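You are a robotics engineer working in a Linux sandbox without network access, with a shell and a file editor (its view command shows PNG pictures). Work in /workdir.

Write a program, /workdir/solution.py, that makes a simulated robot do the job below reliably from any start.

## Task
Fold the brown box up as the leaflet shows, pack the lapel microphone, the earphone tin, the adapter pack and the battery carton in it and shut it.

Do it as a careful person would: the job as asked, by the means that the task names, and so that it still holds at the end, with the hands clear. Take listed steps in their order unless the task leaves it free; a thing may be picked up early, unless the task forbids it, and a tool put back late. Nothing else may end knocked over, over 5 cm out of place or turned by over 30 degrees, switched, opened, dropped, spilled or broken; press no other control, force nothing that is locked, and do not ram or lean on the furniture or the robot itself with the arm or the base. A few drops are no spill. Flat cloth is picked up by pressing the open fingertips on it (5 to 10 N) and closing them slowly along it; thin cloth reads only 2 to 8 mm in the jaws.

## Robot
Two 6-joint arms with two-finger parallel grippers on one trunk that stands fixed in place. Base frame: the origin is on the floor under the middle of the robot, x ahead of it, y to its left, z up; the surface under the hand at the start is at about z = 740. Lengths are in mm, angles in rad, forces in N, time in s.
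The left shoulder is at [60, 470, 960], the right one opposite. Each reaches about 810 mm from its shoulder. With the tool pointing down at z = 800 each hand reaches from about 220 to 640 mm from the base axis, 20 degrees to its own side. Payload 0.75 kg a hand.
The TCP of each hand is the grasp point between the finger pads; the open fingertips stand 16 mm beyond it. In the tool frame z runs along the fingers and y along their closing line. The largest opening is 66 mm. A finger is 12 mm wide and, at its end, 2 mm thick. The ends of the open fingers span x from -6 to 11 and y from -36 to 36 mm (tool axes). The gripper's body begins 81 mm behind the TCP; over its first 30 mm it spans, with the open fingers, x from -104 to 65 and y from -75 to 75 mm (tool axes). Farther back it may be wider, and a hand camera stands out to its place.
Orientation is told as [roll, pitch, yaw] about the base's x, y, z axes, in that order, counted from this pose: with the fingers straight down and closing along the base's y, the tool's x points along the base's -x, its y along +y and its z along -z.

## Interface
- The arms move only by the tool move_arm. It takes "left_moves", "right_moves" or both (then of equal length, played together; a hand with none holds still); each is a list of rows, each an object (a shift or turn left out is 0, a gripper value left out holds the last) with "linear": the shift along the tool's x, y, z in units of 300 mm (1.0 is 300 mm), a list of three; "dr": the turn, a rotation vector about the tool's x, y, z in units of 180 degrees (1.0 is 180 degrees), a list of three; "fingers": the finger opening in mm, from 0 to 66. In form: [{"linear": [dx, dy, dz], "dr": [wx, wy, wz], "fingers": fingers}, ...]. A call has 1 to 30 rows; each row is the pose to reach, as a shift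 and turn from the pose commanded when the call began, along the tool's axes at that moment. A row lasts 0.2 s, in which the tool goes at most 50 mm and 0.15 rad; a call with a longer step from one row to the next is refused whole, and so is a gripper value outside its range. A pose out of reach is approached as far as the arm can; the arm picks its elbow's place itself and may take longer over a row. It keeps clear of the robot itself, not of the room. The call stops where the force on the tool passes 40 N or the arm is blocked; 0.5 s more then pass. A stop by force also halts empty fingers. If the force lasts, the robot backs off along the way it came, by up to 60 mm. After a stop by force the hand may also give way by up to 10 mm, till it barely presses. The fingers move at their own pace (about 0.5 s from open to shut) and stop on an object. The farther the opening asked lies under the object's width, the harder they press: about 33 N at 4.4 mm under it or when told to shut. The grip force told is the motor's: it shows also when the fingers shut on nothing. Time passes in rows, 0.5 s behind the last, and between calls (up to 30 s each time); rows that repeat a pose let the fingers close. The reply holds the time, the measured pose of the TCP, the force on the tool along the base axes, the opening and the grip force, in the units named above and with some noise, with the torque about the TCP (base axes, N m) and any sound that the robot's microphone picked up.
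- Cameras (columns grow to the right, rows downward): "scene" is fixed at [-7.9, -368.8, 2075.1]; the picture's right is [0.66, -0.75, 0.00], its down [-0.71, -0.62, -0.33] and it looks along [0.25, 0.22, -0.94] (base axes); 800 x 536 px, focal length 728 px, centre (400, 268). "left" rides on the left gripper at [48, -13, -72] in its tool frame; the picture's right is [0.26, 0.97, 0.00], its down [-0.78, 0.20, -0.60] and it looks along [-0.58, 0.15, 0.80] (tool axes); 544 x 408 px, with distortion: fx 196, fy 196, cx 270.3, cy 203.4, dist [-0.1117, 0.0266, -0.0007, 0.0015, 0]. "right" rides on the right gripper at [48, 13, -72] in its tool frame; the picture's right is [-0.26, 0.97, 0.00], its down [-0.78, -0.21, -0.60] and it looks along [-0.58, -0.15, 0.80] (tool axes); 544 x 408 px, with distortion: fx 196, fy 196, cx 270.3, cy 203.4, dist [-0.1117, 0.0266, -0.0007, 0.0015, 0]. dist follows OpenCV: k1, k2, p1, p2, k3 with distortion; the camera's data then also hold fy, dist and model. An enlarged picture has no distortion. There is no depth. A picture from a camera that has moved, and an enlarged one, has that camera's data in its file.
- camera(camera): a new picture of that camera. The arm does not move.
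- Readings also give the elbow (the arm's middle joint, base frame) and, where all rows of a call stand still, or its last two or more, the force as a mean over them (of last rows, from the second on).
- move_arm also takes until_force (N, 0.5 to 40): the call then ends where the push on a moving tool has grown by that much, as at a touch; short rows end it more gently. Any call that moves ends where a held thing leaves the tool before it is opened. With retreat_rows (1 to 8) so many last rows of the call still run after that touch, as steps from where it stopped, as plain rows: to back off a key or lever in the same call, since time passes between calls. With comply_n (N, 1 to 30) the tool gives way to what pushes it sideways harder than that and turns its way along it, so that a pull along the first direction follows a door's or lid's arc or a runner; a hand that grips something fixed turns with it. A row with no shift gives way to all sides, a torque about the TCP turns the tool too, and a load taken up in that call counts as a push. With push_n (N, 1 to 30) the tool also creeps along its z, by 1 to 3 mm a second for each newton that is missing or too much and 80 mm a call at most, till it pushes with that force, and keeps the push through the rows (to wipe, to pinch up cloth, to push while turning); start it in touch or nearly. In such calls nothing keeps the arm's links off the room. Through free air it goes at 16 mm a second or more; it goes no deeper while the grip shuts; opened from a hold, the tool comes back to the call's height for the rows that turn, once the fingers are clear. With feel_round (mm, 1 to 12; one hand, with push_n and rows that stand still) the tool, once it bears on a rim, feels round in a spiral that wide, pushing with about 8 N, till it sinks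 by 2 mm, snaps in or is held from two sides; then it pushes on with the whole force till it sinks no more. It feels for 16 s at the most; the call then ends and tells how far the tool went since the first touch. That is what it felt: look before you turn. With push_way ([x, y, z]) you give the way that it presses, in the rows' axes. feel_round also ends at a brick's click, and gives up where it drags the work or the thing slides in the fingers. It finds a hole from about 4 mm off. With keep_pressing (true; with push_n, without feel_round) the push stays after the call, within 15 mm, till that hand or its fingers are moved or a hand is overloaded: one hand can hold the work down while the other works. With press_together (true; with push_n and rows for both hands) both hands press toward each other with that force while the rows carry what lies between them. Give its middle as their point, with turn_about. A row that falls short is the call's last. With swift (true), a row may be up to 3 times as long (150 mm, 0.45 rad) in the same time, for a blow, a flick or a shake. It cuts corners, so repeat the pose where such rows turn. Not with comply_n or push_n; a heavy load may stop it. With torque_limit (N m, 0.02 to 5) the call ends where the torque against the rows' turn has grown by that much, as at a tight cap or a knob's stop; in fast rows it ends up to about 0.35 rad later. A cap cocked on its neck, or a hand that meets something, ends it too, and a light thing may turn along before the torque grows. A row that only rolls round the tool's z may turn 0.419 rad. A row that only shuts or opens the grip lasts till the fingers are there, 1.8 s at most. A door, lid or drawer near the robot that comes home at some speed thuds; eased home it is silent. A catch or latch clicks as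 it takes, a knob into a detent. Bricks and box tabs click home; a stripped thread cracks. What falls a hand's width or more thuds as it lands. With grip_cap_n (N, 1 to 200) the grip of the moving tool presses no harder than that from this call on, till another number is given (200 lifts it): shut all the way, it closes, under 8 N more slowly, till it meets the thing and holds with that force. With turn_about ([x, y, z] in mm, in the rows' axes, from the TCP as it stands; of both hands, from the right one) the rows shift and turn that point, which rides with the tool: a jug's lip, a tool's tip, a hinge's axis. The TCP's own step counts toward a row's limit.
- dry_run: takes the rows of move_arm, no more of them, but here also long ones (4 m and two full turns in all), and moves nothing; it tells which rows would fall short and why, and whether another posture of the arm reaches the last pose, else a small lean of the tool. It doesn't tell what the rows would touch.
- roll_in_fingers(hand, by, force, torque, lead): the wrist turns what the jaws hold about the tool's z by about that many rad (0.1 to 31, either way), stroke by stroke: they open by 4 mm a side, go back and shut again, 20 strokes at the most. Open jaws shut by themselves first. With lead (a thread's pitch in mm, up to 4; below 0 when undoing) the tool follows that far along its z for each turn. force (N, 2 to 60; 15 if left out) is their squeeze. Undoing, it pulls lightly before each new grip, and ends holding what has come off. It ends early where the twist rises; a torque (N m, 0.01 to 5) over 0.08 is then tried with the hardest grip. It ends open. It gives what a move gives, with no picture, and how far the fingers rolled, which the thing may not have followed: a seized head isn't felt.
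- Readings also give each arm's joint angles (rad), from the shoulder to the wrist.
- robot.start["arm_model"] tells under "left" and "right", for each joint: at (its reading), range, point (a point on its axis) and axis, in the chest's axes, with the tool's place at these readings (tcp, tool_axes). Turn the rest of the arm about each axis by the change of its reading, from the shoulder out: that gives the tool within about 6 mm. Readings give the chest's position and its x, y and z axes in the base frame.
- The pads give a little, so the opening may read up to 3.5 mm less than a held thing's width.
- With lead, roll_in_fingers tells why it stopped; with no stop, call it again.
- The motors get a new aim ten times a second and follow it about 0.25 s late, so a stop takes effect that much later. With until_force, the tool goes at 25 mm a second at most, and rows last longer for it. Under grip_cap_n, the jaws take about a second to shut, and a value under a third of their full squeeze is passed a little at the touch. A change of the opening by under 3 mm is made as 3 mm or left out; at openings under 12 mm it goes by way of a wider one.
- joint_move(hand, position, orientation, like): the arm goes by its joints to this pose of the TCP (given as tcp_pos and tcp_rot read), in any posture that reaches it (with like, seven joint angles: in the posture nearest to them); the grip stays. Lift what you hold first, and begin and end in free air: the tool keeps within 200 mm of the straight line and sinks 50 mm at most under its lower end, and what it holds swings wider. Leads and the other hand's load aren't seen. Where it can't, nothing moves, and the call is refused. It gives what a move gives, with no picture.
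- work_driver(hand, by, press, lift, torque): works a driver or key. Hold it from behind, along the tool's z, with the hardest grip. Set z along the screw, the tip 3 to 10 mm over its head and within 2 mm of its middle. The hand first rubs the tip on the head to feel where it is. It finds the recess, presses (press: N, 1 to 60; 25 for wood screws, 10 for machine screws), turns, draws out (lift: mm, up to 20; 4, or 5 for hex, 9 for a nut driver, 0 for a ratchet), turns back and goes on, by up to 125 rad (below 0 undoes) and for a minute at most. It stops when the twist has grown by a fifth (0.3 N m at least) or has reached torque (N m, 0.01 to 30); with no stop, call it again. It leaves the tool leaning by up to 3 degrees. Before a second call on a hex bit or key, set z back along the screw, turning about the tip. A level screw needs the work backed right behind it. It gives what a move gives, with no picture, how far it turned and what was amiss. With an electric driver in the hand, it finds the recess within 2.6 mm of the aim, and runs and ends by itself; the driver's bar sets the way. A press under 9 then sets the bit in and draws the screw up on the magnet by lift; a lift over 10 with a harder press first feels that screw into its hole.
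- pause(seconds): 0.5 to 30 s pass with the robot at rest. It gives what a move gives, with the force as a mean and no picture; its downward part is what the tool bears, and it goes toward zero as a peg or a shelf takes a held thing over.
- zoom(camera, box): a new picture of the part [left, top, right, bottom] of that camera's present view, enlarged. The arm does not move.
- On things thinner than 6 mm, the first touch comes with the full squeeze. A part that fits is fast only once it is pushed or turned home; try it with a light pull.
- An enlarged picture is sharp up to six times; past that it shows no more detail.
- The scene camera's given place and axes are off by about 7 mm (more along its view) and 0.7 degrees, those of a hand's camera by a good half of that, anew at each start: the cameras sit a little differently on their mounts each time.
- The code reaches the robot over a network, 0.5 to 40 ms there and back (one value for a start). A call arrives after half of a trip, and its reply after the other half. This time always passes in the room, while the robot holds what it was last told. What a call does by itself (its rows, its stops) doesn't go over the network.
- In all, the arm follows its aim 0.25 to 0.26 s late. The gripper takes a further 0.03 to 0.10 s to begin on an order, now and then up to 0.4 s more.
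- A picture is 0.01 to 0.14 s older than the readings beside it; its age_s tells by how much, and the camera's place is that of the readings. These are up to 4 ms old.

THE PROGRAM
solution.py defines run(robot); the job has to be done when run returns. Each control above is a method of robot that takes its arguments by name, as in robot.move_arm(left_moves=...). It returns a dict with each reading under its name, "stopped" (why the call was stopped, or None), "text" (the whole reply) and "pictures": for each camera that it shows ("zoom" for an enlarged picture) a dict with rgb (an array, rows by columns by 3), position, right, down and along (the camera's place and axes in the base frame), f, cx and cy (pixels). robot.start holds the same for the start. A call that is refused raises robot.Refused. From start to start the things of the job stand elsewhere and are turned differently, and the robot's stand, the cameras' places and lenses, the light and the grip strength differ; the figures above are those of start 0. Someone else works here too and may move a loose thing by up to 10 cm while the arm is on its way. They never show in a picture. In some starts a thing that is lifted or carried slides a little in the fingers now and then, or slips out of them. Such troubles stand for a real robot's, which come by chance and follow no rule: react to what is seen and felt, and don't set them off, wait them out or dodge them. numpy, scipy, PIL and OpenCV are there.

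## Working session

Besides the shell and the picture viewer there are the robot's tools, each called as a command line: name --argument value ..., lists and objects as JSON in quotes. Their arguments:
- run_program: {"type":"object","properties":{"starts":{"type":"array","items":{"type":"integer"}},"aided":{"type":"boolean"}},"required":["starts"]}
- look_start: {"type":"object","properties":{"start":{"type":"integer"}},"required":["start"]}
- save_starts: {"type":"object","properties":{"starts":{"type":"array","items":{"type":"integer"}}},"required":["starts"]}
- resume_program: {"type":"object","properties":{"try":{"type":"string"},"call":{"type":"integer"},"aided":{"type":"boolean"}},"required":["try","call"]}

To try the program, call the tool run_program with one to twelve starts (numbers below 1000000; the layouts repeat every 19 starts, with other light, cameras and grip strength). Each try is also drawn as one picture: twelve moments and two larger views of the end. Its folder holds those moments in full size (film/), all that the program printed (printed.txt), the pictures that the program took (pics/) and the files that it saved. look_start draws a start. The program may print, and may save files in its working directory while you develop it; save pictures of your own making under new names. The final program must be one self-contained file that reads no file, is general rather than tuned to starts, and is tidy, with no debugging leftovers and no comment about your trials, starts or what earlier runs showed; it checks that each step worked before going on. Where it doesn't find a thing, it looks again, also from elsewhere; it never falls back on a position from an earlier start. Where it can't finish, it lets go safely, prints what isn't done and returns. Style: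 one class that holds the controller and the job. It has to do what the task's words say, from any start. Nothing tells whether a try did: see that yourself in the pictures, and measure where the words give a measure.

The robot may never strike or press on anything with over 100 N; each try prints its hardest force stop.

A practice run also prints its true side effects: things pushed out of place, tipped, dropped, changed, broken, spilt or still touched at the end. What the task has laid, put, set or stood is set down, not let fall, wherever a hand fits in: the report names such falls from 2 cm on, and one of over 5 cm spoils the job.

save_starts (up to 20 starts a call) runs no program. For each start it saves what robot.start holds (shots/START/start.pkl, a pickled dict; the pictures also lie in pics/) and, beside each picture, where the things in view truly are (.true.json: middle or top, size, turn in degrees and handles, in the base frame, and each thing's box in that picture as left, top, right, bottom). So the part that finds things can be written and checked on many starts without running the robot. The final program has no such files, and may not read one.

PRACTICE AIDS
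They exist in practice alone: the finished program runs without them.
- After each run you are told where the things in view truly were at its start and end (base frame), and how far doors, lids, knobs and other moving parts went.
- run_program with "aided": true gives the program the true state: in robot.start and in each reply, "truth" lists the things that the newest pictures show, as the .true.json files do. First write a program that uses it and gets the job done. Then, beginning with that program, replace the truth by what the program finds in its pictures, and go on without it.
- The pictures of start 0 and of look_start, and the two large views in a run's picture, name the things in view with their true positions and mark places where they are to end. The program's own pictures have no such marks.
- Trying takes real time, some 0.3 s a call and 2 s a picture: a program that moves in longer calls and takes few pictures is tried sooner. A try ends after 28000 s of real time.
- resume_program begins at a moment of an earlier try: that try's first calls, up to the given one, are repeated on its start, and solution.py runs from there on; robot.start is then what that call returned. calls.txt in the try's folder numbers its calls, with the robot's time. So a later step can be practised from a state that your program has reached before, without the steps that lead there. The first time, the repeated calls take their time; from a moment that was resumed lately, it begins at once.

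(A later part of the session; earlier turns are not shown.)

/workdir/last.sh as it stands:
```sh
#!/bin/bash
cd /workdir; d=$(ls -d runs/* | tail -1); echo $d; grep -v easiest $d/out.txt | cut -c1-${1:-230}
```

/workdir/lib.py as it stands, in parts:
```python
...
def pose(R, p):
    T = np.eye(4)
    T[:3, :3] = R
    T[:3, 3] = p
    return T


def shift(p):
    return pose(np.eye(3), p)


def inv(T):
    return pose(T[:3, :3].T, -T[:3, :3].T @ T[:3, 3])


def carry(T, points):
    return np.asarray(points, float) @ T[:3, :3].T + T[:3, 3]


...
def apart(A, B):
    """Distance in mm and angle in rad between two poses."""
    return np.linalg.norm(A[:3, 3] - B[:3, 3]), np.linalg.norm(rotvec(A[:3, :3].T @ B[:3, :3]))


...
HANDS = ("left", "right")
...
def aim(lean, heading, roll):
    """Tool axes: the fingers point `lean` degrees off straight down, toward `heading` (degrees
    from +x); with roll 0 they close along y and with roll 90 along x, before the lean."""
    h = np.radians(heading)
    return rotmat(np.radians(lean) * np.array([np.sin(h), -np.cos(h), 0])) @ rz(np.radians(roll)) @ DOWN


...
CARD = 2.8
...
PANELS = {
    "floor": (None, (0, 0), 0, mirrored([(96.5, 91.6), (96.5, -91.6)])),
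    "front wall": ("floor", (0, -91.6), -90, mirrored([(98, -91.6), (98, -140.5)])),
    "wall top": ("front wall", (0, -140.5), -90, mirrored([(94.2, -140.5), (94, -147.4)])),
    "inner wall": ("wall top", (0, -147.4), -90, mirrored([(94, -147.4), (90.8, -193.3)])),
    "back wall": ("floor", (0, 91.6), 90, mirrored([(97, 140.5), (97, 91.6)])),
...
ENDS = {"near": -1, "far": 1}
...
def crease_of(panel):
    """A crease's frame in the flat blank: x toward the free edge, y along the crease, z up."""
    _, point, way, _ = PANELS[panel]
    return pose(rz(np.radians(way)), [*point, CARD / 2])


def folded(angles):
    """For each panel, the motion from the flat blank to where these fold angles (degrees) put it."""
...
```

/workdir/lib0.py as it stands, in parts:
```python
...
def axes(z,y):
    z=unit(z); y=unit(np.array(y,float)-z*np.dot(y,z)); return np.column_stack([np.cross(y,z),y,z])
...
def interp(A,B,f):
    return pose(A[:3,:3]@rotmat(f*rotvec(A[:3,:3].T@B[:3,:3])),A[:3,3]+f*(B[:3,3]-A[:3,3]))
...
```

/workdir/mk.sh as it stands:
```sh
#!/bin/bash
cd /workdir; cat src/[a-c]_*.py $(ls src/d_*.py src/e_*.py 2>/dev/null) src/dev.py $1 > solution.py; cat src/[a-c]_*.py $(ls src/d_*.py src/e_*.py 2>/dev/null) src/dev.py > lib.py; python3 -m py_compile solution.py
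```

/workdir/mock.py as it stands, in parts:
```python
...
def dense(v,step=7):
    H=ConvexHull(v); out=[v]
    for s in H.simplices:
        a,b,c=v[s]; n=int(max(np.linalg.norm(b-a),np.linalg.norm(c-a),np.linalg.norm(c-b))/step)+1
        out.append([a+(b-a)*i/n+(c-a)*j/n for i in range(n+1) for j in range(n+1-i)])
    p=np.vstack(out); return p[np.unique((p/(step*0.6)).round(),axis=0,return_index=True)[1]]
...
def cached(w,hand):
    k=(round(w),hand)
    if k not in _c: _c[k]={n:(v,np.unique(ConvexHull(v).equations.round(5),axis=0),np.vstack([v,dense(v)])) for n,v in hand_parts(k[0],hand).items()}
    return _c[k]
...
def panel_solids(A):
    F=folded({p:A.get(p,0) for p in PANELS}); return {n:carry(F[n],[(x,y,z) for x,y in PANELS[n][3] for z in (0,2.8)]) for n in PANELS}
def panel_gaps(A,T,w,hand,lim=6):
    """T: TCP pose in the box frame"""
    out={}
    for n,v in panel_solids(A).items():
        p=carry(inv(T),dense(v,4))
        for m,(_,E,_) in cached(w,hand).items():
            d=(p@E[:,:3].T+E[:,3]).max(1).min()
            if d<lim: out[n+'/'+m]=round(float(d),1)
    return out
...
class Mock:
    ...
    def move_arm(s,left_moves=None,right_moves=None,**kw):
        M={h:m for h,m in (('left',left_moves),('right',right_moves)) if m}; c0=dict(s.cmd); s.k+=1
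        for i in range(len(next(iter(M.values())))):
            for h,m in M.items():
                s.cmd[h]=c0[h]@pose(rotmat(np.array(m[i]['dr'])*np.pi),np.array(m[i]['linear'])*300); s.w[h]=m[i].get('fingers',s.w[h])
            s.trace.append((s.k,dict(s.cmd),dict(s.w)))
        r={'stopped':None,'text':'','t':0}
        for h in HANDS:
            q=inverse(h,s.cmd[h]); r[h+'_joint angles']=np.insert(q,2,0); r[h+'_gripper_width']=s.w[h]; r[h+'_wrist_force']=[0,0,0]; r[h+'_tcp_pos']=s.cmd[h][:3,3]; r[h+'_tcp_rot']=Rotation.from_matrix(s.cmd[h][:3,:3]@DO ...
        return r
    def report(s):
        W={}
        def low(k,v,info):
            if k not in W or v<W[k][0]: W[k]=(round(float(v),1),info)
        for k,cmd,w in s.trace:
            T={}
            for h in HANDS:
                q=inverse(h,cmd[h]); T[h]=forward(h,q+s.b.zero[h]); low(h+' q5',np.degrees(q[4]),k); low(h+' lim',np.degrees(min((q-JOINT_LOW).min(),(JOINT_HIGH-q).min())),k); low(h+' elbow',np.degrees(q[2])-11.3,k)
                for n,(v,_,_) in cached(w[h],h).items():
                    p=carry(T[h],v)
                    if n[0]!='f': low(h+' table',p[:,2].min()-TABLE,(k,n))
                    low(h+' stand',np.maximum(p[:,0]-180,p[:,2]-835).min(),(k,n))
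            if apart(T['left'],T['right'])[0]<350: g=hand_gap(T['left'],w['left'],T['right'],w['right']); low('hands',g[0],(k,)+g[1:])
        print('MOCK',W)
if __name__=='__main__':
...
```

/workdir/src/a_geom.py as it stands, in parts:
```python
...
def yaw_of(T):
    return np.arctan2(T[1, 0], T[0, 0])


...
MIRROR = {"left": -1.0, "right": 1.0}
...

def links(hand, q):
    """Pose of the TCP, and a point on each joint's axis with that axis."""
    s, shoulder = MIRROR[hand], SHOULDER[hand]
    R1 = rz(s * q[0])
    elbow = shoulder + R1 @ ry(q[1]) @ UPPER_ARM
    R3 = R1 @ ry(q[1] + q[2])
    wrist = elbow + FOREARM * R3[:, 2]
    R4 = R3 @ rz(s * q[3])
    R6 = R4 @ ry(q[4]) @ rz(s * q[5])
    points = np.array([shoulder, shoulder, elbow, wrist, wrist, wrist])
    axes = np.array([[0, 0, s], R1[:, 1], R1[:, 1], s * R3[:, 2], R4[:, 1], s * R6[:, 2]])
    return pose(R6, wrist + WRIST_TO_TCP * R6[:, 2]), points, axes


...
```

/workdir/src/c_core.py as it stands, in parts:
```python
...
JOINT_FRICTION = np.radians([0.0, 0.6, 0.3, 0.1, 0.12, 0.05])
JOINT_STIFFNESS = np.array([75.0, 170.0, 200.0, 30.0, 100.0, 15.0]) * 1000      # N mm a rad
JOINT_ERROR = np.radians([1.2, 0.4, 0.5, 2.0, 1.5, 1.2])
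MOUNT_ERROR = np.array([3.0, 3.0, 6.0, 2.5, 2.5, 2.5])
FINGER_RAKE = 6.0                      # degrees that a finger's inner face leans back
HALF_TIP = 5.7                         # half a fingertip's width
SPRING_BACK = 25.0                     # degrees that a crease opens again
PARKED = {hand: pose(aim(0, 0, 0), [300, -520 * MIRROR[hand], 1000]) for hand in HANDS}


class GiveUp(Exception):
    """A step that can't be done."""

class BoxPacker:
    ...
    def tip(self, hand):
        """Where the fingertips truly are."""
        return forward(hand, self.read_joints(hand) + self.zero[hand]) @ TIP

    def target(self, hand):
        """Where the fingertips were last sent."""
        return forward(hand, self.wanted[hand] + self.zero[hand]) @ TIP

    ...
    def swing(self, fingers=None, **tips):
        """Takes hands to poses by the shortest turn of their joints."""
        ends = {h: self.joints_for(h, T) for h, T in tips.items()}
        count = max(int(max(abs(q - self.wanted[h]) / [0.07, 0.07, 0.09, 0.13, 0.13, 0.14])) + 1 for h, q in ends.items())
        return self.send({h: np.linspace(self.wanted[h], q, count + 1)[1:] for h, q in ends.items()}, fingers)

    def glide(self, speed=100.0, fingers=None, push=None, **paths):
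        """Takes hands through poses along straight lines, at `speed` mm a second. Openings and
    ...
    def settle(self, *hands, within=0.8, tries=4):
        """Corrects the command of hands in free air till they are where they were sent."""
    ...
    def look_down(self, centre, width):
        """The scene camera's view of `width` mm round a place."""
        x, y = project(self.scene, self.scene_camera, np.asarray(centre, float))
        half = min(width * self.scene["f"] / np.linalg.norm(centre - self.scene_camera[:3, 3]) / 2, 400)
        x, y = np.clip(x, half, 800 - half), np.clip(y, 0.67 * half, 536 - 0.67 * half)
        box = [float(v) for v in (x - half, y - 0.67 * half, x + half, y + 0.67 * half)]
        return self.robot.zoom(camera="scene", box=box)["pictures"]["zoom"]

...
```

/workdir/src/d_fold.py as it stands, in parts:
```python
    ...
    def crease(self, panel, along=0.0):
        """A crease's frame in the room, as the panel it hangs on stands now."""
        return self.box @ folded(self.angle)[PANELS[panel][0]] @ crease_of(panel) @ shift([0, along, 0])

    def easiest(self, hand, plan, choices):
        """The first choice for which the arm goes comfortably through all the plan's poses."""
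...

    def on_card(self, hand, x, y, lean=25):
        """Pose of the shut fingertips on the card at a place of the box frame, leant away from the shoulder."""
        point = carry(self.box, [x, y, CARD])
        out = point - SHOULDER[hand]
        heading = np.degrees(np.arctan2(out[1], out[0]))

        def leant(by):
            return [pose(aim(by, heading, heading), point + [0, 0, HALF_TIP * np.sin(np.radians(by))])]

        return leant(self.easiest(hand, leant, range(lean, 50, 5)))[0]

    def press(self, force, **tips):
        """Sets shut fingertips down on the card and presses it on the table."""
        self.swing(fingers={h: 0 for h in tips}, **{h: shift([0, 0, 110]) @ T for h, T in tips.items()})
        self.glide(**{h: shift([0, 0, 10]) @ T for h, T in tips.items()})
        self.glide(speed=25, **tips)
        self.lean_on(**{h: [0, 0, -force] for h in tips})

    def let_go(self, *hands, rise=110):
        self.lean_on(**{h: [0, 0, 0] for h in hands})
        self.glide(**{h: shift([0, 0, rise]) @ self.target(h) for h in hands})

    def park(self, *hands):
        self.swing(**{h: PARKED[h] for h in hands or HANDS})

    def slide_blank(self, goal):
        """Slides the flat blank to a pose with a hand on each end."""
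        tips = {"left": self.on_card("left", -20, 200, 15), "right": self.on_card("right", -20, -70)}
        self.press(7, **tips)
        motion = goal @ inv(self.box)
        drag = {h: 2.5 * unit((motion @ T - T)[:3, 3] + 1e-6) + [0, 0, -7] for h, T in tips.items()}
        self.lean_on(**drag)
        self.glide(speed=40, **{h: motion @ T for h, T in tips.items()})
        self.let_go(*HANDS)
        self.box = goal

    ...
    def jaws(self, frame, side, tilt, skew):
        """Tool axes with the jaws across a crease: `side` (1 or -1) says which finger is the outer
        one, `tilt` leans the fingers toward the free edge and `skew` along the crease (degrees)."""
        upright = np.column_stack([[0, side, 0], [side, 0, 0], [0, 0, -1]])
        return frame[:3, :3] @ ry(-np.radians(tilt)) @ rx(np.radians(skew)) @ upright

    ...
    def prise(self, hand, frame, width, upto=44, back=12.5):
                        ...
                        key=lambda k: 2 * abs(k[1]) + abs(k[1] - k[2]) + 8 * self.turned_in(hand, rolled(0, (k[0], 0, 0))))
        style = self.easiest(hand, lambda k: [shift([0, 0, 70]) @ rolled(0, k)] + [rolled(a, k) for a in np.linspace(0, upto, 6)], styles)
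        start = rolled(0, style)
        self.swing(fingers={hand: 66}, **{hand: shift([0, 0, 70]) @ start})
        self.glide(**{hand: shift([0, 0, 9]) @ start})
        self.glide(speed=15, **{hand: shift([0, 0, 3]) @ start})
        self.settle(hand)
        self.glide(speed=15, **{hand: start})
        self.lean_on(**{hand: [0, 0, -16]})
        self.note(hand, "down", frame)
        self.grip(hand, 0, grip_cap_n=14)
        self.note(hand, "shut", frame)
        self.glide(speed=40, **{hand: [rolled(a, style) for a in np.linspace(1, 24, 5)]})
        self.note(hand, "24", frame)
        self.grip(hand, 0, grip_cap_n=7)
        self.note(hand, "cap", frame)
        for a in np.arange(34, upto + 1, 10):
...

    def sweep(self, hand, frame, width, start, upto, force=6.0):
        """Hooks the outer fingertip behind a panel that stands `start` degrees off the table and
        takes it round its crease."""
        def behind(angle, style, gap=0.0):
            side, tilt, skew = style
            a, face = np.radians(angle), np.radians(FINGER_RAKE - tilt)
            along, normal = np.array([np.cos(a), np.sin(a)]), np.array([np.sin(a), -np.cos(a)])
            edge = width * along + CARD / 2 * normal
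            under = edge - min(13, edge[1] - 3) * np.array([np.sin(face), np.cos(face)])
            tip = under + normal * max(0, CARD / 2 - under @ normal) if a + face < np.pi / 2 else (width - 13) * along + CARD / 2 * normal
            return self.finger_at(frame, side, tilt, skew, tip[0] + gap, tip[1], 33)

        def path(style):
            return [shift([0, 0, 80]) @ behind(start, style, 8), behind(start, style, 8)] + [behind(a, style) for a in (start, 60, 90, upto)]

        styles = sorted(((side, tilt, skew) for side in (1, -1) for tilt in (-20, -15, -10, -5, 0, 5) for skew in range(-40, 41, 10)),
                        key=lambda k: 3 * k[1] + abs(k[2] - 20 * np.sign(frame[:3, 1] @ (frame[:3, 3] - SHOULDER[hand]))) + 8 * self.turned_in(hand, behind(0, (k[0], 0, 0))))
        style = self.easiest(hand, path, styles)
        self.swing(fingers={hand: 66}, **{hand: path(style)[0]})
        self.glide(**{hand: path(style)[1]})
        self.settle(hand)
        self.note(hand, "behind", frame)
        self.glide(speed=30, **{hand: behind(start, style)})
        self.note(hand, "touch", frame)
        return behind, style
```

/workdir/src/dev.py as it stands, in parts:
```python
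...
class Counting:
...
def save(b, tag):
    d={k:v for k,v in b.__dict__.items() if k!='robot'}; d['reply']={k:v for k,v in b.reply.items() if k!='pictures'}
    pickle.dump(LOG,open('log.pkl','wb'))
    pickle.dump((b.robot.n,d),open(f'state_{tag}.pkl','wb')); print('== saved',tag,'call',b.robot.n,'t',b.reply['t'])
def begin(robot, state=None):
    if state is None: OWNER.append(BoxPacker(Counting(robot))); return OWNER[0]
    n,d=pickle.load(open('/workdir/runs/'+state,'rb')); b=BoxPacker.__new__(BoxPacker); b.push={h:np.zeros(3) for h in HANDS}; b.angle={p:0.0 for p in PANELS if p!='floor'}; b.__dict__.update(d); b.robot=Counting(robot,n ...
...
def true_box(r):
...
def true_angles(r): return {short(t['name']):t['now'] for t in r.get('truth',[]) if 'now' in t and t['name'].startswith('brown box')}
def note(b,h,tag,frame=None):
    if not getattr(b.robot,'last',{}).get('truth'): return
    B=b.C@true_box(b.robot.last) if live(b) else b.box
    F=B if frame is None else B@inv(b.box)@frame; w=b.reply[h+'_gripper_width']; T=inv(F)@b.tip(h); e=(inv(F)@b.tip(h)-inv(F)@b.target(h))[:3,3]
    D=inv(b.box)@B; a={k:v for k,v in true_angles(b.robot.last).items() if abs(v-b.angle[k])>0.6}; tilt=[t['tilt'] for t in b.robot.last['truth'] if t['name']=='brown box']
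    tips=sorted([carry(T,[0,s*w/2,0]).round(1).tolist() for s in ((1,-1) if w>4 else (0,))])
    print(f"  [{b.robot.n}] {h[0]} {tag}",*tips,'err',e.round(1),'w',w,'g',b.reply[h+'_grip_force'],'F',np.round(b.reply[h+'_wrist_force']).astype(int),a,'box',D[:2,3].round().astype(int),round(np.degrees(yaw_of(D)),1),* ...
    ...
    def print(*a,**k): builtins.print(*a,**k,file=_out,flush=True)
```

```bash
cd /workdir; python3 - <<'EOF'
s=open('src/c_core.py').read()
s=s.replace("np.array([75.0, 170.0, 200.0, 30.0, 100.0, 15.0])","np.array([90.0, 250.0, 230.0, 45.0, 140.0, 15.0])")
open('src/c_core.py','w').write(s)
s=open('src/d_fold.py').read()
a=s.index("    def on_card("); b=s.index("    def press(")
s=s[:a]+'''    def on_card(self, hand, x, y, lean, heading):
        """Pose of the shut fingertips on the card at a place of the box frame."""
        return self.box @ pose(aim(lean, heading, heading), [x, y, CARD + HALF_TIP * np.sin(np.radians(lean))])

'''+s[b:]
s=s.replace('self.on_card("left", -20, 200, 15), "right": self.on_card("right", -20, -70)','self.on_card("left", -20, 200, 15, -35), "right": self.on_card("right", -20, -70, 28, 50)')
s=s.replace("self.press(7, **tips)","self.press(8, **tips)").replace("[0, 0, -7] for","[0, 0, -8] for").replace("[0, 0, -16]","[0, 0, -20]")
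a=s.index("        styles = sorted(((side, tilt, skew)"); b=s.index("        style = self.easiest(hand, path")
s=s[:a]+s[b:]
s=s.replace("def sweep(self, hand, frame, width, start, upto, force=6.0):","def sweep(self, hand, frame, width, start, upto, styles):")
open('src/d_fold.py','w').write(s)

s=open('mock.py').read()
s=s.replace("s.trace.append((s.k,dict(s.cmd),dict(s.w)))","s.trace.append((s.k,dict(s.cmd),dict(s.w),dict(s.b.angle),s.b.box.copy()))").replace("for k,cmd,w in s.trace:","for k,cmd,w,A,B in s.trace:")
s=s.replace("            if apart(T['left']","""            for h in HANDS:
                if np.linalg.norm(T[h][:3,3]-B[:3,3])<420:
                    for key,g in panel_gaps(A,inv(B)@T[h],w[h],h,lim=8,skip=('f+1','f-1')).items(): low(h[0]+' '+key,g,k)
            if apart(T['left']""")
s=s.replace("def panel_gaps(A,T,w,hand,lim=6):","_d={}\ndef flat_dense(n):\n    if n not in _d: _d[n]=dense(np.array([(x,y,z) for x,y in PANELS[n][3] for z in (0,2.8)],float),5)\n    return _d[n]\ndef panel_gaps(A,T,w,hand,lim=6,skip=()):")
s=s.replace("""    for n,v in panel_solids(A).items():
        p=carry(inv(T),dense(v,4))
        for m,(_,E,_) in cached(w,hand).items():
""","""    for n,F in folded({p:A.get(p,0) for p in PANELS}).items():
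        p=carry(inv(T)@F,flat_dense(n)); p=p[(abs(p-[0,0,-90])<[125,95,125]).all(1)]
        if not len(p): continue
        for m,(_,E,_) in cached(w,hand).items():
            if m in skip: continue
""")
s=s.replace("print('MOCK',W)","print('MOCK',{k:v for k,v in W.items() if v[0]<20})")
open('mock.py','w').write(s)
EOF
cat > e7.py <<'EOF'
def run(robot):
    b=begin(robot,'013_start14/state_prised.pkl'); b.angle.update({'near side':25.7,'far side':16.5})
    b.press(12,right=b.on_card('right',5,-48,35,82)); b.note('right','hold')
    fr=b.crease('near side',-50); h='left'
    behind,style=b.sweep(h,fr,49,25.7,165,[(-1,-20,25)])
    def go(a0,a1,f=5,speed=50):
        A=np.linspace(a0,a1,int(abs(a1-a0)/8)+2)[1:]
        if robot is None: b.angle['near side']=a1
        b.glide(speed=speed,left=[behind(a,style) for a in A],push={h:[fr[:3,:3]@[-f*np.sin(np.radians(a)),0,f*np.cos(np.radians(a))] for a in A]}); b.note(h,a1,fr)
    a=25.7
    for top in (90,120,135,135,150,165):
        go(a,top,4+top/40)
        if top==135 and a>60 and robot: b.reply=b.robot.pause(seconds=15); b.note(h,'held',fr)
        a=0.66*(top-16)-14; go(top,a,0)
    b.note('right','hold')
    b.glide(left=shift([0,0,80])@b.target(h)); b.let_go('right'); b.park(); b.see('near'); save(b,'near')
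EOF
./mk.sh e7.py; python3 mock.py e7.py
```

```text
RESUME 013_start14 84
  easiest left (-1, -20, 25) -13.1
MOCK {'left q5': (0.5, 6), 'left lim': (0.5, 7), 'right lim': (14.3, 21)}
```

```bash
cd /workdir; sed -i "s/'near side',-50/'near side',-66/; s/(-1,-20,25)/(-1,-18,10)/" e7.py; ./mk.sh e7.py; python3 mock.py e7.py
```

```text
RESUME 013_start14 84
  easiest left (-1, -18, 10) 4.6
MOCK {'left q5': (19.1, 6), 'right lim': (14.3, 21)}
```

resume_program --try "013_start14" --call 84 --aided true

```text
start 14: the program ran to its end; ended at 220 s after 29 calls; force stops 0; side effects: none; picture: runs/015_start14/film.png
truly, at the start (base frame, mm): brown box middle [427.0, 28.0, 741.0], turned -6.0 degrees; lapel microphone middle [560.0, -266.0, 754.0], turned -80.0 degrees; brown box inside top [427.0, 30.0, 743.0], turned -6.0 degrees; earphone tin middle [480.0, -276.0, 754.0], turned -83.0 degrees; adapter pack middle [405.0, -284.0, 754.0], turned -86.0 degrees; battery carton middle [339.0, -292.0, 753.0], turned -79.0 degrees; goods tray middle [453.0, -279.0, 745.0], turned -83.0 degrees; brown box left side middle [307.0, 42.0, 741.0], turned to 0.0 degrees (shut 90.0, open 0.0); brown box left front ear middle [294.0, -75.0, 741.0], turned to -0.0 degrees (shut 90.0, open 0.0); brown box front wall middle [414.0, -87.0, 741.0], turned to -0.0 degrees (shut 90.0, open 0.0); brown box inner wall middle [408.0, -142.0, 741.0], turned to 0.0 degrees (shut 90.0, open 0.0); brown box wall top middle [411.0, -115.0, 741.0], turned to -0.0 degrees (shut 90.0, open 0.0); brown box left back ear middle [320.0, 157.0, 741.0], turned to 0.0 degrees (shut 90.0, open 0.0); brown box back wall middle [440.0, 144.0, 741.0], turned to -0.0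 degrees (shut 90.0, open 0.0); brown box right side middle [548.0, 14.0, 741.0], turned to 0.0 degrees (shut 90.0, open 0.0); brown box right front ear middle [534.0, -102.0, 741.0], turned to -0.0 degrees (shut 90.0, open 0.0)
truly, at the end (base frame, mm): brown box middle [452.0, 85.0, 741.0], turned -1.0 degrees; lapel microphone middle [560.0, -266.0, 754.0], turned -80.0 degrees; brown box inside top [452.0, 87.0, 743.0], turned -1.0 degrees; earphone tin middle [480.0, -276.0, 754.0], turned -83.0 degrees; adapter pack middle [405.0, -284.0, 754.0], turned -86.0 degrees; battery carton middle [339.0, -292.0, 753.0], turned -79.0 degrees; brown box lid flap middle [459.0, 419.0, 742.0], turned to 0.3 degrees (shut 90.0, open 0.0); brown box left lid wing middle [345.0, 318.0, 742.0], turned to 0.7 degrees (shut 90.0, open 0.0); brown box lid middle [457.0, 313.0, 742.0], turned to -0.0 degrees (shut 90.0, open 0.0); goods tray middle [453.0, -279.0, 745.0], turned -83.0 degrees; brown box left back ear middle [349.0, 203.0, 765.0], turned to -9.7 degrees (shut 90.0, open 0.0); brown box right lid wing middle [568.0, 314.0, 742.0], turned to 0.4 degrees (shut 90.0, open 0.0); brown box back wall middle [454.0, 202.0, 742.0], turned to 0.0 degrees (shut 90.0, open 0.0)
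truly, parts that move: brown box left side turns from 90 (shut) to 0 (open) degrees: 0 at the start, 0 to 145.2 on the way, 81.2 at the end; brown box left front ear turns from 90 (shut) to 0 (open) degrees: -0 at the start, -20.5 to 0.2 on the way, -9.7 at the end; brown box front wall turns from 90 (shut) to 0 (open) degrees: -0 at the start, -0 to 0.3 on the way, 0.1 at the end; brown box inner wall turns from 90 (shut) to 0 (open) degrees: 0 at the start, 0 to 0 on the way, -0 at the end; brown box wall top turns from 90 (shut) to 0 (open) degrees: -0 at the start, -0 to -0 on the way, -0 at the end; brown box left back ear turns from 90 (shut) to 0 (open) degrees: 0 at the start, -20.4 to 0.1 on the way, -9.7 at the end; brown box back wall turns from 90 (shut) to 0 (open) degrees: -0 at the start, -0.3 to 0.2 on the way, 0 at the end; brown box right side turns from 90 (shut) to 0 (open) degrees: 0 at the start, 0 to 16.5 on the way, 16.5 at the end
```

```bash
cd /workdir; ./last.sh
```

```text
runs/015_start14
  [88] r hold [10.5, -50.4, 6.1] err [ 7.5  0.5 -0. ] w 0.0 g 19.1 F [ 0 -2 19] {} box [2 3] 0.2
  [94] l behind [-12.3, 7.9, 28.9] [50.3, 8.0, 8.7] err [ 0.9 -0.2 -0.4] w 65.8 g 0.0 F [-1  0 -4] {} box [2 3] 0.2
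  [95] l touch [-20.4, 7.9, 30.0] [42.1, 7.9, 9.5] err [ 0.8 -0.2  0.5] w 65.8 g 0.0 F [-5  6  3] {} box [2 3] 0.2
  [96] l 90 [-53.5, 6.8, 56.0] [9.5, 8.7, 35.9] err [-0.2 -3.2 -1.2] w 66.1 g 0.4 F [-11   8  -1] {'near side': 78.0} box [6 3] -2.0
  [97] l 34.84 [-21.2, 11.3, 38.7] [41.5, 13.9, 18.7] err [-2.3  0.5  2.6] w 65.8 g 0.1 F [ 1 -2  3] {'near side': 37.2} box [6 3] -2.0
  [98] l 120 [-70.4, 10.2, 53.9] [-7.5, 12.9, 33.7] err [0.8 1.2 0.8] w 66.1 g 0.0 F [-10   4   8] {'near side': 106.0} box [6 3] -2.0
  [99] l 54.64 [-31.3, 7.2, 47.2] [31.3, 9.8, 27.2] err [-1.2 -3.2 -1.2] w 65.8 g 0.1 F [ 3 -5 -1] {'near side': 51.7} box [6 3] -2.0
  [100] l 135 [-79.3, 8.0, 47.2] [-16.4, 10.5, 27.2] err [-0.5 -1.  -0.4] w 66.1 g 0.6 F [-8  5  7] {'near side': 125.1} box [6 3] -2.1
  [101] l 64.54 [-39.1, 10.1, 52.6] [23.6, 12.7, 32.6] err [-1.8 -0.3 -0.3] w 65.8 g 0.0 F [ 7 -8 -4] {'near side': 62.1} box [6 3] -2.0
  [102] l 135 [-80.4, 7.5, 48.4] [-17.6, 10.2, 27.9] err [-1.7 -1.4  0.6] w 66.1 g 0.3 F [-7  4  8] {'near side': 125.9} box [6 3] -2.1
  [103] l held [-81.4, 7.1, 47.3] [-18.6, 10.0, 27.0] err [-2.9 -1.7 -0.4] w 66.1 g 0.2 F [-5  3  5] {'near side': 128.4} box [6 3] -2.1
  [104] l 64.54 [-37.4, 9.5, 52.1] [25.3, 11.9, 32.3] err [-0.6 -1.2 -0.7] w 65.8 g 0.1 F [ 6 -8 -5] {'near side': 75.9} box [6 3] -2.2
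  [105] l 150 [-85.2, 6.7, 41.2] [-22.2, 9.3, 21.2] err [-0.7 -2.1  0.8] w 66.1 g 0.1 F [-11   9  17] {'near back ear': -8.6, 'near side': 140.1, 'near front ear': -8.6} box [6 3] -2.2
  [106] l 74.44 [-45.7, 9.0, 54.5] [16.9, 11.5, 34.7] err [-2.9 -1.4 -0.8] w 65.8 g 0.0 F [ 6 -7 -4] {'near side': 78.5, 'near back ear': -0.7, 'near front ear': -0.8} box [6 3] -2.2
  [107] l 165 [-87.2, 5.8, 39.5] [-24.3, 8.3, 19.4] err [ 1.  -2.5  7.6] w 66.1 g 0.5 F [-15  14  28] {'near back ear': -20.4, 'near side': 145.2, 'near front ear': -20.5} box [6 2] -2.3
  [108] l 84.34 [-49.9, 9.5, 55.1] [12.7, 12.0, 35.1] err [-1.  -0.2 -1.7] w 65.8 g 0.0 F [ 7 -7 -4] {'near side': 81.3, 'near back ear': -9.7, 'near front ear': -9.7} box [6 2] -2.2
  [108] r hold [10.0, -50.5, 6.0] err [ 9.4 -0.2 -0. ] w 0.0 g 18.9 F [ 0 -2 19] {'near side': 81.3, 'near back ear': -9.7, 'near front ear': -9.7} box [6 2] -2.2
SEE 113 near [450.  85.] -1.5 {'near side': 25.7, 'near back ear': -9.7, 'near wing': 0.7, 'far side': 16.5}
== saved near call 113 t 220.0
```

```bash
cd /workdir; python3 - <<'EOF'
s=open('e7.py').read()
a=s.index("    a=25.7"); b=s.index("    b.note('right','hold')\n    b.glide(left=shift")
s=s[:a]+'''    a=25.7
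    def wait(t):
        while t>0 and robot: b.reply=b.robot.pause(seconds=min(t,30)); t-=30
    for t in (0,0,3,6,12,24,48,96):
        go(a,122,7,80); wait(t)
        if t: b.note(h,f'held {t}',fr)
        a=45; go(122,a,0,80)
    wait(30); b.note(h,'later',fr)
'''+s[b:]
open('e7.py','w').write(s)
EOF
./mk.sh e7.py
```

```text
(no output)
```

resume_program --try "013_start14" --call 84 --aided true

```text
start 14: the program ran to its end; ended at 438 s after 41 calls; force stops 0; side effects: none; picture: runs/016_start14/film.png
truly, at the start (base frame, mm): brown box middle [427.0, 28.0, 741.0], turned -6.0 degrees; lapel microphone middle [560.0, -266.0, 754.0], turned -80.0 degrees; brown box inside top [427.0, 30.0, 743.0], turned -6.0 degrees; earphone tin middle [480.0, -276.0, 754.0], turned -83.0 degrees; adapter pack middle [405.0, -284.0, 754.0], turned -86.0 degrees; battery carton middle [339.0, -292.0, 753.0], turned -79.0 degrees; goods tray middle [453.0, -279.0, 745.0], turned -83.0 degrees; brown box left side middle [307.0, 42.0, 741.0], turned to 0.0 degrees (shut 90.0, open 0.0); brown box left front ear middle [294.0, -75.0, 741.0], turned to -0.0 degrees (shut 90.0, open 0.0); brown box front wall middle [414.0, -87.0, 741.0], turned to -0.0 degrees (shut 90.0, open 0.0); brown box inner wall middle [408.0, -142.0, 741.0], turned to 0.0 degrees (shut 90.0, open 0.0); brown box wall top middle [411.0, -115.0, 741.0], turned to -0.0 degrees (shut 90.0, open 0.0); brown box left back ear middle [320.0, 157.0, 741.0], turned to 0.0 degrees (shut 90.0, open 0.0); brown box back wall middle [440.0, 144.0, 741.0], turned to -0.0 degrees (shut 90.0, open 0.0); brown box right side middle [548.0, 14.0, 741.0], turned to 0.0 degrees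 (shut 90.0, open 0.0); brown box right front ear middle [534.0, -102.0, 741.0], turned to -0.0 degrees (shut 90.0, open 0.0)
truly, at the end (base frame, mm): brown box middle [453.0, 86.0, 742.0], turned -1.0 degrees; lapel microphone middle [560.0, -266.0, 754.0], turned -80.0 degrees; brown box inside top [453.0, 88.0, 743.0], turned -1.0 degrees; earphone tin middle [480.0, -276.0, 754.0], turned -83.0 degrees; adapter pack middle [405.0, -284.0, 754.0], turned -86.0 degrees; battery carton middle [339.0, -292.0, 753.0], turned -79.0 degrees; brown box lid flap middle [459.0, 420.0, 742.0], turned to 0.3 degrees (shut 90.0, open 0.0); brown box left lid wing middle [346.0, 319.0, 742.0], turned to 0.5 degrees (shut 90.0, open 0.0); brown box lid middle [457.0, 314.0, 741.0], turned to 0.0 degrees (shut 90.0, open 0.0); goods tray middle [453.0, -279.0, 745.0], turned -83.0 degrees; brown box left back ear middle [350.0, 204.0, 764.0], turned to 0.1 degrees (shut 90.0, open 0.0); brown box right lid wing middle [568.0, 315.0, 742.0], turned to 0.3 degrees (shut 90.0, open 0.0); brown box back wall middle [455.0, 203.0, 742.0], turned to -0.0 degrees (shut 90.0, open 0.0)
truly, parts that move: brown box left side turns from 90 (shut) to 0 (open) degrees: 0 at the start, 0 to 117.3 on the way, 69 at the end; brown box left front ear turns from 90 (shut) to 0 (open) degrees: -0 at the start, -0 to 0.2 on the way, 0.1 at the end; brown box front wall turns from 90 (shut) to 0 (open) degrees: -0 at the start, -0 to 0.2 on the way, 0.1 at the end; brown box inner wall turns from 90 (shut) to 0 (open) degrees: 0 at the start, 0 to 0 on the way, -0 at the end; brown box wall top turns from 90 (shut) to 0 (open) degrees: -0 at the start, -0 to -0 on the way, -0 at the end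; brown box left back ear turns from 90 (shut) to 0 (open) degrees: 0 at the start, 0 to 0.1 on the way, 0.1 at the end; brown box back wall turns from 90 (shut) to 0 (open) degrees: -0 at the start, -0 to -0 on the way, -0 at the end; brown box right side turns from 90 (shut) to 0 (open) degrees: 0 at the start, 0 to 16.5 on the way, 16.4 at the end
```

```bash
cd /workdir; ./last.sh | sed 's/\[-[0-9., -]*\] //; s/err.*F/F/'
```

```text
runs/016_start14
  [88] r hold [10.5, -50.6, 6.0] F [ 3  1 19] {} box [2 3] 0.2
  [92] l behind [49.7, 7.7, 9.0] F [-1  1 -3] {} box [2 3] 0.2
  [93] l touch [44.2, 7.2, 7.8] F [-4  5  3] {} box [2 3] 0.2
  [94] l 122 [-12.6, 10.2, 32.4] F [-9  5  7] {'near side': 115.2} box [5 3] -1.5
  [95] l 45 [36.3, 11.1, 22.5] F [ 2 -2  3] {'near side': 56.7} box [5 3] -1.4
  [96] l 122 [-12.2, 11.3, 33.5] F [-8  4  5] {'near side': 114.1} box [5 3] -1.5
  [97] l 45 [35.4, 12.6, 23.0] F [ 1 -2  4] {'near side': 59.1} box [5 3] -1.4
  [98] l 122 [-10.3, 10.9, 31.5] F [-9  5  6] {'near side': 112.2} box [5 3] -1.5
  [99] l held 3 [-11.3, 10.9, 30.8] F [-8  3  6] {'near side': 114.0} box [5 3] -1.5
  [100] l 45 [37.1, 11.6, 22.8] F [0 0 2] {'near side': 64.4} box [5 3] -1.4
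  [101] l 122 [-12.2, 10.6, 32.3] F [-8  5  6] {'near side': 114.0} box [5 3] -1.5
  [102] l held 6 [-13.1, 10.6, 31.9] F [-6  3  5] {'near side': 116.0} box [5 3] -1.5
  [103] l 45 [36.0, 12.9, 22.6] F [2 0 3] {'near side': 67.8} box [5 3] -1.4
  [104] l 122 [-13.2, 11.2, 32.5] F [-7  6  5] {'near side': 115.7} box [5 3] -1.5
  [105] l held 12 [-14.4, 10.9, 32.1] F [-4  2  5] {'near side': 117.3} box [5 3] -1.5
  [106] l 45 [36.8, 12.6, 23.1] F [ 2 -2  4] {'near side': 69.1} box [5 3] -1.5
  [107] l 122 [-11.3, 10.9, 30.6] F [-8  5  5] {'near side': 113.8} box [5 3] -1.5
  [108] l held 24 [-12.2, 11.4, 30.1] F [-4  2  4] {'near side': 115.7} box [5 3] -1.7
  [109] l 45 [36.3, 12.4, 22.7] F [ 1 -1  3] {'near side': 69.1} box [5 3] -1.7
  [110] l 122 [-10.3, 10.7, 33.6] F [-8  5  6] {'near side': 110.8} box [5 3] -1.7
  [112] l held 48 [-12.8, 10.7, 31.9] F [-2  0  5] {'near side': 115.6} box [6 3] -1.9
  [113] l 45 [37.8, 14.8, 23.0] F [ 2 -3  4] {'near side': 69.1} box [6 3] -1.9
  [114] l 122 [-10.7, 11.0, 32.4] F [-8  6  4] {'near side': 112.0} box [6 3] -1.9
  [118] l held 96 [-12.4, 10.8, 31.2] F [-2  0  4] {'near side': 115.2} box [7 2] -2.2
  [119] l 45 [38.7, 13.0, 24.3] F [ 2 -1  4] {'near side': 69.1} box [7 2] -2.2
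  [120] l later [40.6, 11.5, 21.3] F [-1  0  1] {'near side': 69.0} box [6 2] -2.2
  [120] r hold [9.9, -50.3, 5.8] F [ 1  0 18] {'near side': 69.0} box [6 2] -2.2
SEE 125 near [451.  86.] -1.3 {'near side': 25.7, 'far side': 16.5}
== saved near call 125 t 438.5
```

```bash
cd /workdir; python3 - <<'EOF'
s=open('src/d_fold.py').read()
a=s.index("    def sweep(")
s=s[:a]+'''    def standing(self, panel, angles):
        """A panel's frame in the room (as its crease's, but turned with it) if some folds were at these angles."""
        return self.box @ folded({**self.angle, **angles})[panel] @ crease_of(panel)

    def behind(self, panel, angles, R, finger, out, along):
        """Where the tip of a finger (1 or -1) is when it lies `out` and `along` from a panel's
        crease and the finger touches the panel's outside; R holds the tool's axes."""
        frame = self.standing(panel, angles)
        points = (FINGER * [1, finger, 1]) @ R.T @ frame[:3, :3] + [out, along, 0]
        corners = carry(inv(crease_of(panel)), [(x, y, 0) for x, y in PANELS[panel][3]])
        over = (points[:, 0] <= corners[:, 0].max()) & (points[:, 1] >= corners[:, 1].min()) & (points[:, 1] <= corners[:, 1].max())
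        return carry(frame, [out, along, -CARD / 2 - points[over, 2].max(initial=0)])

    def wait(self, seconds):
        self.reply = self.robot.pause(seconds=seconds)

    def fold_side(self, end, upto=155):
        """Takes a side that is off the table well over, holds it there and lets it rise to upright."""
        panel, hand, along = end + " side", "left", 66 * ENDS[end]
        crease, start = self.crease(panel, along), self.angle[panel]

        def hooked(angle, style, gap=0.0):
            side, first, skew = style
            tilt = np.interp(angle, [50, 110], [first, -18])
            R = self.jaws(crease, side, tilt, skew)
            overlap = min(13, 49 * np.sin(np.radians(start)) - 6 + (angle - start) / 6)
            out = 49 - overlap * np.sin(np.radians(min(angle + FINGER_RAKE - tilt, 90)))
            return pose(R, self.behind(panel, {panel: angle}, R, side, out, along) + gap * crease[:3, 0]) @ shift([0, -33 * side, 0])

        def path(style):
            return [shift([0, 0, 80]) @ hooked(start, style, 8), hooked(start, style, 8)] + [hooked(a, style) for a in (start, 60, 90, 120, upto)]

        style = self.easiest(hand, path, [(ENDS[end], tilt, -ENDS[end] * skew) for tilt in (-18, -12, -6, 0) for skew in (10, 20, 30, 40)])
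        self.press(12, right=self.on_card("right", -5 * ENDS[end], -48, 35, 82))
        self.swing(fingers={hand: 66}, **{hand: path(style)[0]})
        self.glide(**{hand: path(style)[1]})
        self.settle(hand)
        self.note(hand, "behind", crease)
        angles = np.linspace(start, upto, 16)
        self.glide(speed=40, push={hand: [self.standing(panel, {panel: a})[:3, 2] * a / 20 for a in angles]},
                   **{hand: [hooked(a, style) for a in angles]})
        self.note(hand, "over", crease)
        self.wait(10)
        self.note(hand, "held", crease)
        self.glide(speed=60, push={hand: [0, 0, 0]}, **{hand: [hooked(a, style) for a in np.linspace(upto, 65, 8)]})
        self.note(hand, "back", crease)
        self.glide(**{hand: shift([0, 0, 80]) @ self.target(hand)})
        self.angle[panel] = 84.0

    def fold_ear(self, end, which, upto=148):
        """Pushes an ear round with one finger and squeezes it toward its side against the other."""
        panel, hand = f"{end} {which} ear", "right" if which == "front" else "left"
        side, start = self.standing(end + " side", {}), self.angle[panel]
        along = 3 * np.sign(self.crease(panel)[2, 1])

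        def pushing(angle, style, gap=0.0):
            """The hand's pose and opening."""
            outer, tilt, skew = style
            R = self.jaws(self.crease(end + " side"), outer, tilt, skew)
            inner = self.behind(panel, {panel: angle}, R, -outer, 40, along) - gap * side[:3, 2]
            to_wall = ((inner - side[:3, 3]) @ side[:3, 2] + CARD / 2) / -(outer * R[:, 1] @ side[:3, 2])
            opening = np.clip(to_wall + np.interp(angle, [100, 125], [12, 0]), 0, 66)
            return pose(R, inner) @ shift([0, outer * opening / 2, 0]), opening

        def path(style):
            return [shift([0, 0, 70]) @ pushing(start, style, 10)[0], pushing(start, style, 10)[0]] + [pushing(a, style)[0] for a in (45, 90, upto)]

        way = ENDS[end] * -MIRROR[hand]
        styles = [(way, tilt, -way * skew) for tilt in (0, 8, 16) for skew in (10, 0, 20, 30, 38)]
        style = self.easiest(hand, path, styles)
        self.swing(fingers={hand: 0}, **{hand: path(style)[0]})
        self.glide(**{hand: path(style)[1]})
        self.settle(hand)
        self.note(hand, "behind")
        poses, openings = zip(*[pushing(a, style) for a in np.linspace(start, upto, 16)])
        for i in (0,8,12):
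            j = {0:8,8:12,12:16}[i]
            self.glide(speed=40, fingers={hand: openings[i:j]}, **{hand: list(poses[i:j])})
            self.note(hand, f"to {np.linspace(start, upto, 16)[j-1]:.0f} w {openings[j-1]:.1f}")
        self.wait(10)
        self.note(hand, "held")
        poses, openings = zip(*[pushing(a, style) for a in np.linspace(upto, 70, 7)])
        self.glide(speed=60, fingers={hand: openings}, **{hand: list(poses)})
        self.note(hand, "back")
        self.glide(**{hand: shift([0, 0, 70]) @ self.target(hand)})
        self.angle[panel] = 86.0

'''
open('src/d_fold.py','w').write(s)
s=open('src/a_geom.py').read()
s=s.replace('''

def links(''','''HALF_TIP = 5.7                         # half a fingertip's width
FINGER_RAKE = 6.0                      # degrees that a finger's inner face leans back
FINGER = np.array([[x * (HALF_TIP + 0.3 * s), y, -s] for s in np.arange(0, 60, 0.5)      # its edges, from its tip
                   for x in (-1, 1) for y in (0.105 * s, 2 + 0.443 * s)])


def links(''',1)
open('src/a_geom.py','w').write(s)
s=open('src/c_core.py').read()
s="\n".join(l for l in s.split("\n") if not l.startswith(("FINGER_RAKE","HALF_TIP")))
open('src/c_core.py','w').write(s)
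s=open('mock.py').read()
s=s.replace("    def report(s):","    def pause(s,seconds): return s.b.reply\n    def report(s):")
open('mock.py','w').write(s)
EOF
cat > e8.py <<'EOF'
def run(robot):
    b=begin(robot,'013_start14/state_prised.pkl'); b.angle.update({'near side':25.7,'far side':16.5})
    b.see('prised')
    for end in ENDS:
        b.fold_side(end); b.let_go('right'); b.park(); b.see(end); save(b,end)
    for which,holder,spot in (('front','left',(0,48,35,-82)),('back','right',(0,-48,35,82))):
        b.press(12,**{holder:b.on_card(holder,*spot)})
        for end in ENDS: b.fold_ear(end,which)
        b.let_go(holder); b.park(); b.see(which); save(b,which)
EOF
cat >> src/dev.py <<'EOF'
def true_see(b,tag='',centre=(0,60,20),width=760):
    if isinstance(b.robot._r,tuple(globals().get('MOCKS',()))): return
    pic=b.look_down(carry(b.box,centre),width); r=b.robot.last
    if not hasattr(b,'C'): b.C=b.box@inv(true_box(r))
    before=(b.box.copy(),dict(b.angle))
    b.reply=b.robot.pause(seconds=0.5); r=b.robot.last
    b.box=b.C@true_box(r); b.angle.update(true_angles(r))
    pickle.dump(dict(pic=pic,camera=b.scene_camera,box=b.box,angle=dict(b.angle),before=before,tips={h:b.tip(h) for h in HANDS}),open(f'v_{b.robot.n:03d}_{tag}.pkl','wb')); Image.fromarray(pic['rgb']).save(f's_{b.robot.n:03d}_{tag}.png')
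    print('SEE',b.robot.n,tag,b.box[:2,3].round(),round(np.degrees(yaw_of(b.box)),1),{k:v for k,v in b.angle.items() if abs(v)>0.6},'unseen',[k for k in b.angle if k not in true_angles(r)])
BoxPacker.see=true_see
EOF
./mk.sh e8.py; python3 mock.py e8.py; grep -n "zoom\|camera" runs/013_start14/calls.txt | tail -5; ls runs/013_start14/pics
```

```text
RESUME 013_start14 84
  easiest left (-1, -18, 10) 3.9
  easiest left (1, -12, -40) 0.8
  easiest right (1.0, 0, -10.0) 11.7
  easiest right (-1.0, 16, 30.0) 1.2
  easiest left (-1.0, 0, 10.0) 16.1
  easiest left (1.0, 0, -10.0) 10.2
MOCK {'left q5': (18.4, 6), 'left lim': (8.0, 18), 'right lim': (8.1, 41)}
29:29 53.5 s camera
32:32 59.0 s zoom
42:42 77.3 s zoom
63:63 113.4 s zoom
84:84 148.7 s zoom
042_zoom.json
042_zoom.png
055_zoom.json
055_zoom.png
082_zoom.json
082_zoom.png
107_zoom.json
107_zoom.png
```

resume_program --try "013_start14" --call 84 --aided true

```text
start 14: the program crashed; ended at 304 s after 72 calls; force stops 1, the hardest at 40 N; side effects: none; picture: runs/017_start14/film.png
truly, at the start (base frame, mm): brown box middle [427.0, 28.0, 741.0], turned -6.0 degrees; lapel microphone middle [560.0, -266.0, 754.0], turned -80.0 degrees; brown box inside top [427.0, 30.0, 743.0], turned -6.0 degrees; earphone tin middle [480.0, -276.0, 754.0], turned -83.0 degrees; adapter pack middle [405.0, -284.0, 754.0], turned -86.0 degrees; battery carton middle [339.0, -292.0, 753.0], turned -79.0 degrees; goods tray middle [453.0, -279.0, 745.0], turned -83.0 degrees; brown box left side middle [307.0, 42.0, 741.0], turned to 0.0 degrees (shut 90.0, open 0.0); brown box left front ear middle [294.0, -75.0, 741.0], turned to -0.0 degrees (shut 90.0, open 0.0); brown box front wall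 middle [414.0, -87.0, 741.0], turned to -0.0 degrees (shut 90.0, open 0.0); brown box inner wall middle [408.0, -142.0, 741.0], turned to 0.0 degrees (shut 90.0, open 0.0); brown box wall top middle [411.0, -115.0, 741.0], turned to -0.0 degrees (shut 90.0, open 0.0); brown box left back ear middle [320.0, 157.0, 741.0], turned to 0.0 degrees (shut 90.0, open 0.0); brown box back wall middle [440.0, 144.0, 741.0], turned to -0.0 degrees (shut 90.0, open 0.0); brown box right side middle [548.0, 14.0, 741.0], turned to 0.0 degrees (shut 90.0, open 0.0); brown box right front ear middle [534.0, -102.0, 741.0], turned to -0.0 degrees (shut 90.0, open 0.0)
truly, at the end (base frame, mm): brown box middle [492.0, 118.0, 742.0], turned 15.0 degrees; lapel microphone middle [560.0, -266.0, 754.0], turned -80.0 degrees; brown box inside top [492.0, 120.0, 743.0], turned 15.0 degrees; earphone tin middle [480.0, -276.0, 754.0], turned -83.0 degrees; adapter pack middle [405.0, -284.0, 754.0], turned -86.0 degrees; battery carton middle [339.0, -292.0, 753.0], turned -79.0 degrees; brown box lid flap middle [408.0, 441.0, 742.0], turned to 0.3 degrees (shut 90.0, open 0.0); brown box left lid wing middle [327.0, 313.0, 742.0], turned to 0.6 degrees (shut 90.0, open 0.0); brown box lid middle [435.0, 338.0, 742.0], turned to -0.0 degrees (shut 90.0, open 0.0); goods tray middle [453.0, -279.0, 745.0], turned -83.0 degrees; brown box right lid wing middle [542.0, 369.0, 742.0], turned to 1.0 degrees (shut 90.0, open 0.0); brown box left back ear middle [360.0, 201.0, 766.0], turned to -22.7 degrees (shut 90.0, open 0.0); brown box back wall middle [463.0, 231.0, 742.0], turned to 0.1 degrees (shut 90.0, open 0.0)
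truly, parts that move: brown box left side turns from 90 (shut) to 0 (open) degrees: 0 at the start, 0 to 151.2 on the way, 89.7 at the end; brown box left front ear turns from 90 (shut) to 0 (open) degrees: -0 at the start, -46.3 to 26.7 on the way, 4.8 at the end; brown box front wall turns from 90 (shut) to 0 (open) degrees: -0 at the start, -13.9 to 0.2 on the way, -0.5 at the end; brown box inner wall turns from 90 (shut) to 0 (open) degrees: 0 at the start, 0 to 4.1 on the way, 1.4 at the end; brown box wall top turns from 90 (shut) to 0 (open) degrees: -0 at the start, -0 to 7.2 on the way, 0.9 at the end; brown box left back ear turns from 90 (shut) to 0 (open) degrees: 0 at the start, -46.3 to 0.1 on the way, -22.7 at the end; brown box back wall turns from 90 (shut) to 0 (open) degrees: -0 at the start, -0 to 4.5 on the way, 0.1 at the end; brown box right side turns from 90 (shut) to 0 (open) degrees: 0 at the start, 0 to 137.8 on the way, 69.8 at the end
Traceback (most recent call last):
  File "solution.py", line 834, in run
    b.press(12,**{holder:b.on_card(holder,*spot)})
    ~~~~~~~^^^^^^^^^^^^^^^^^^^^^^^^^^^^^^^^^^^^^^^
  File "solution.py", line 585, in press
    self.swing(fingers={h: 0 for h in tips}, **{h: shift([0, 0, 110]) @ T for h, T in tips.items()})
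    ~~~~~~~~~~^^^^^^^^^^^^^^^^^^^^^^^^^^^^^^^^^^^^^^^^^^^^^^^^^^^^^^^^^^^^^^^^^^^^^^^^^^^^^^^^^^^^^^
  File "solution.py", line 444, in swing
    ends = {h: self.joints_for(h, T) for h, T in tips.items()}
               ~~~~~~~~~~~~~~~^^^^^^
  File "solution.py", line 398, in joints_for
    raise GiveUp(f"the {hand} hand can't reach {tip[:3, 3].round()}")
<run_path>.GiveUp: the right hand can't reach [502.  71. 856.]
```

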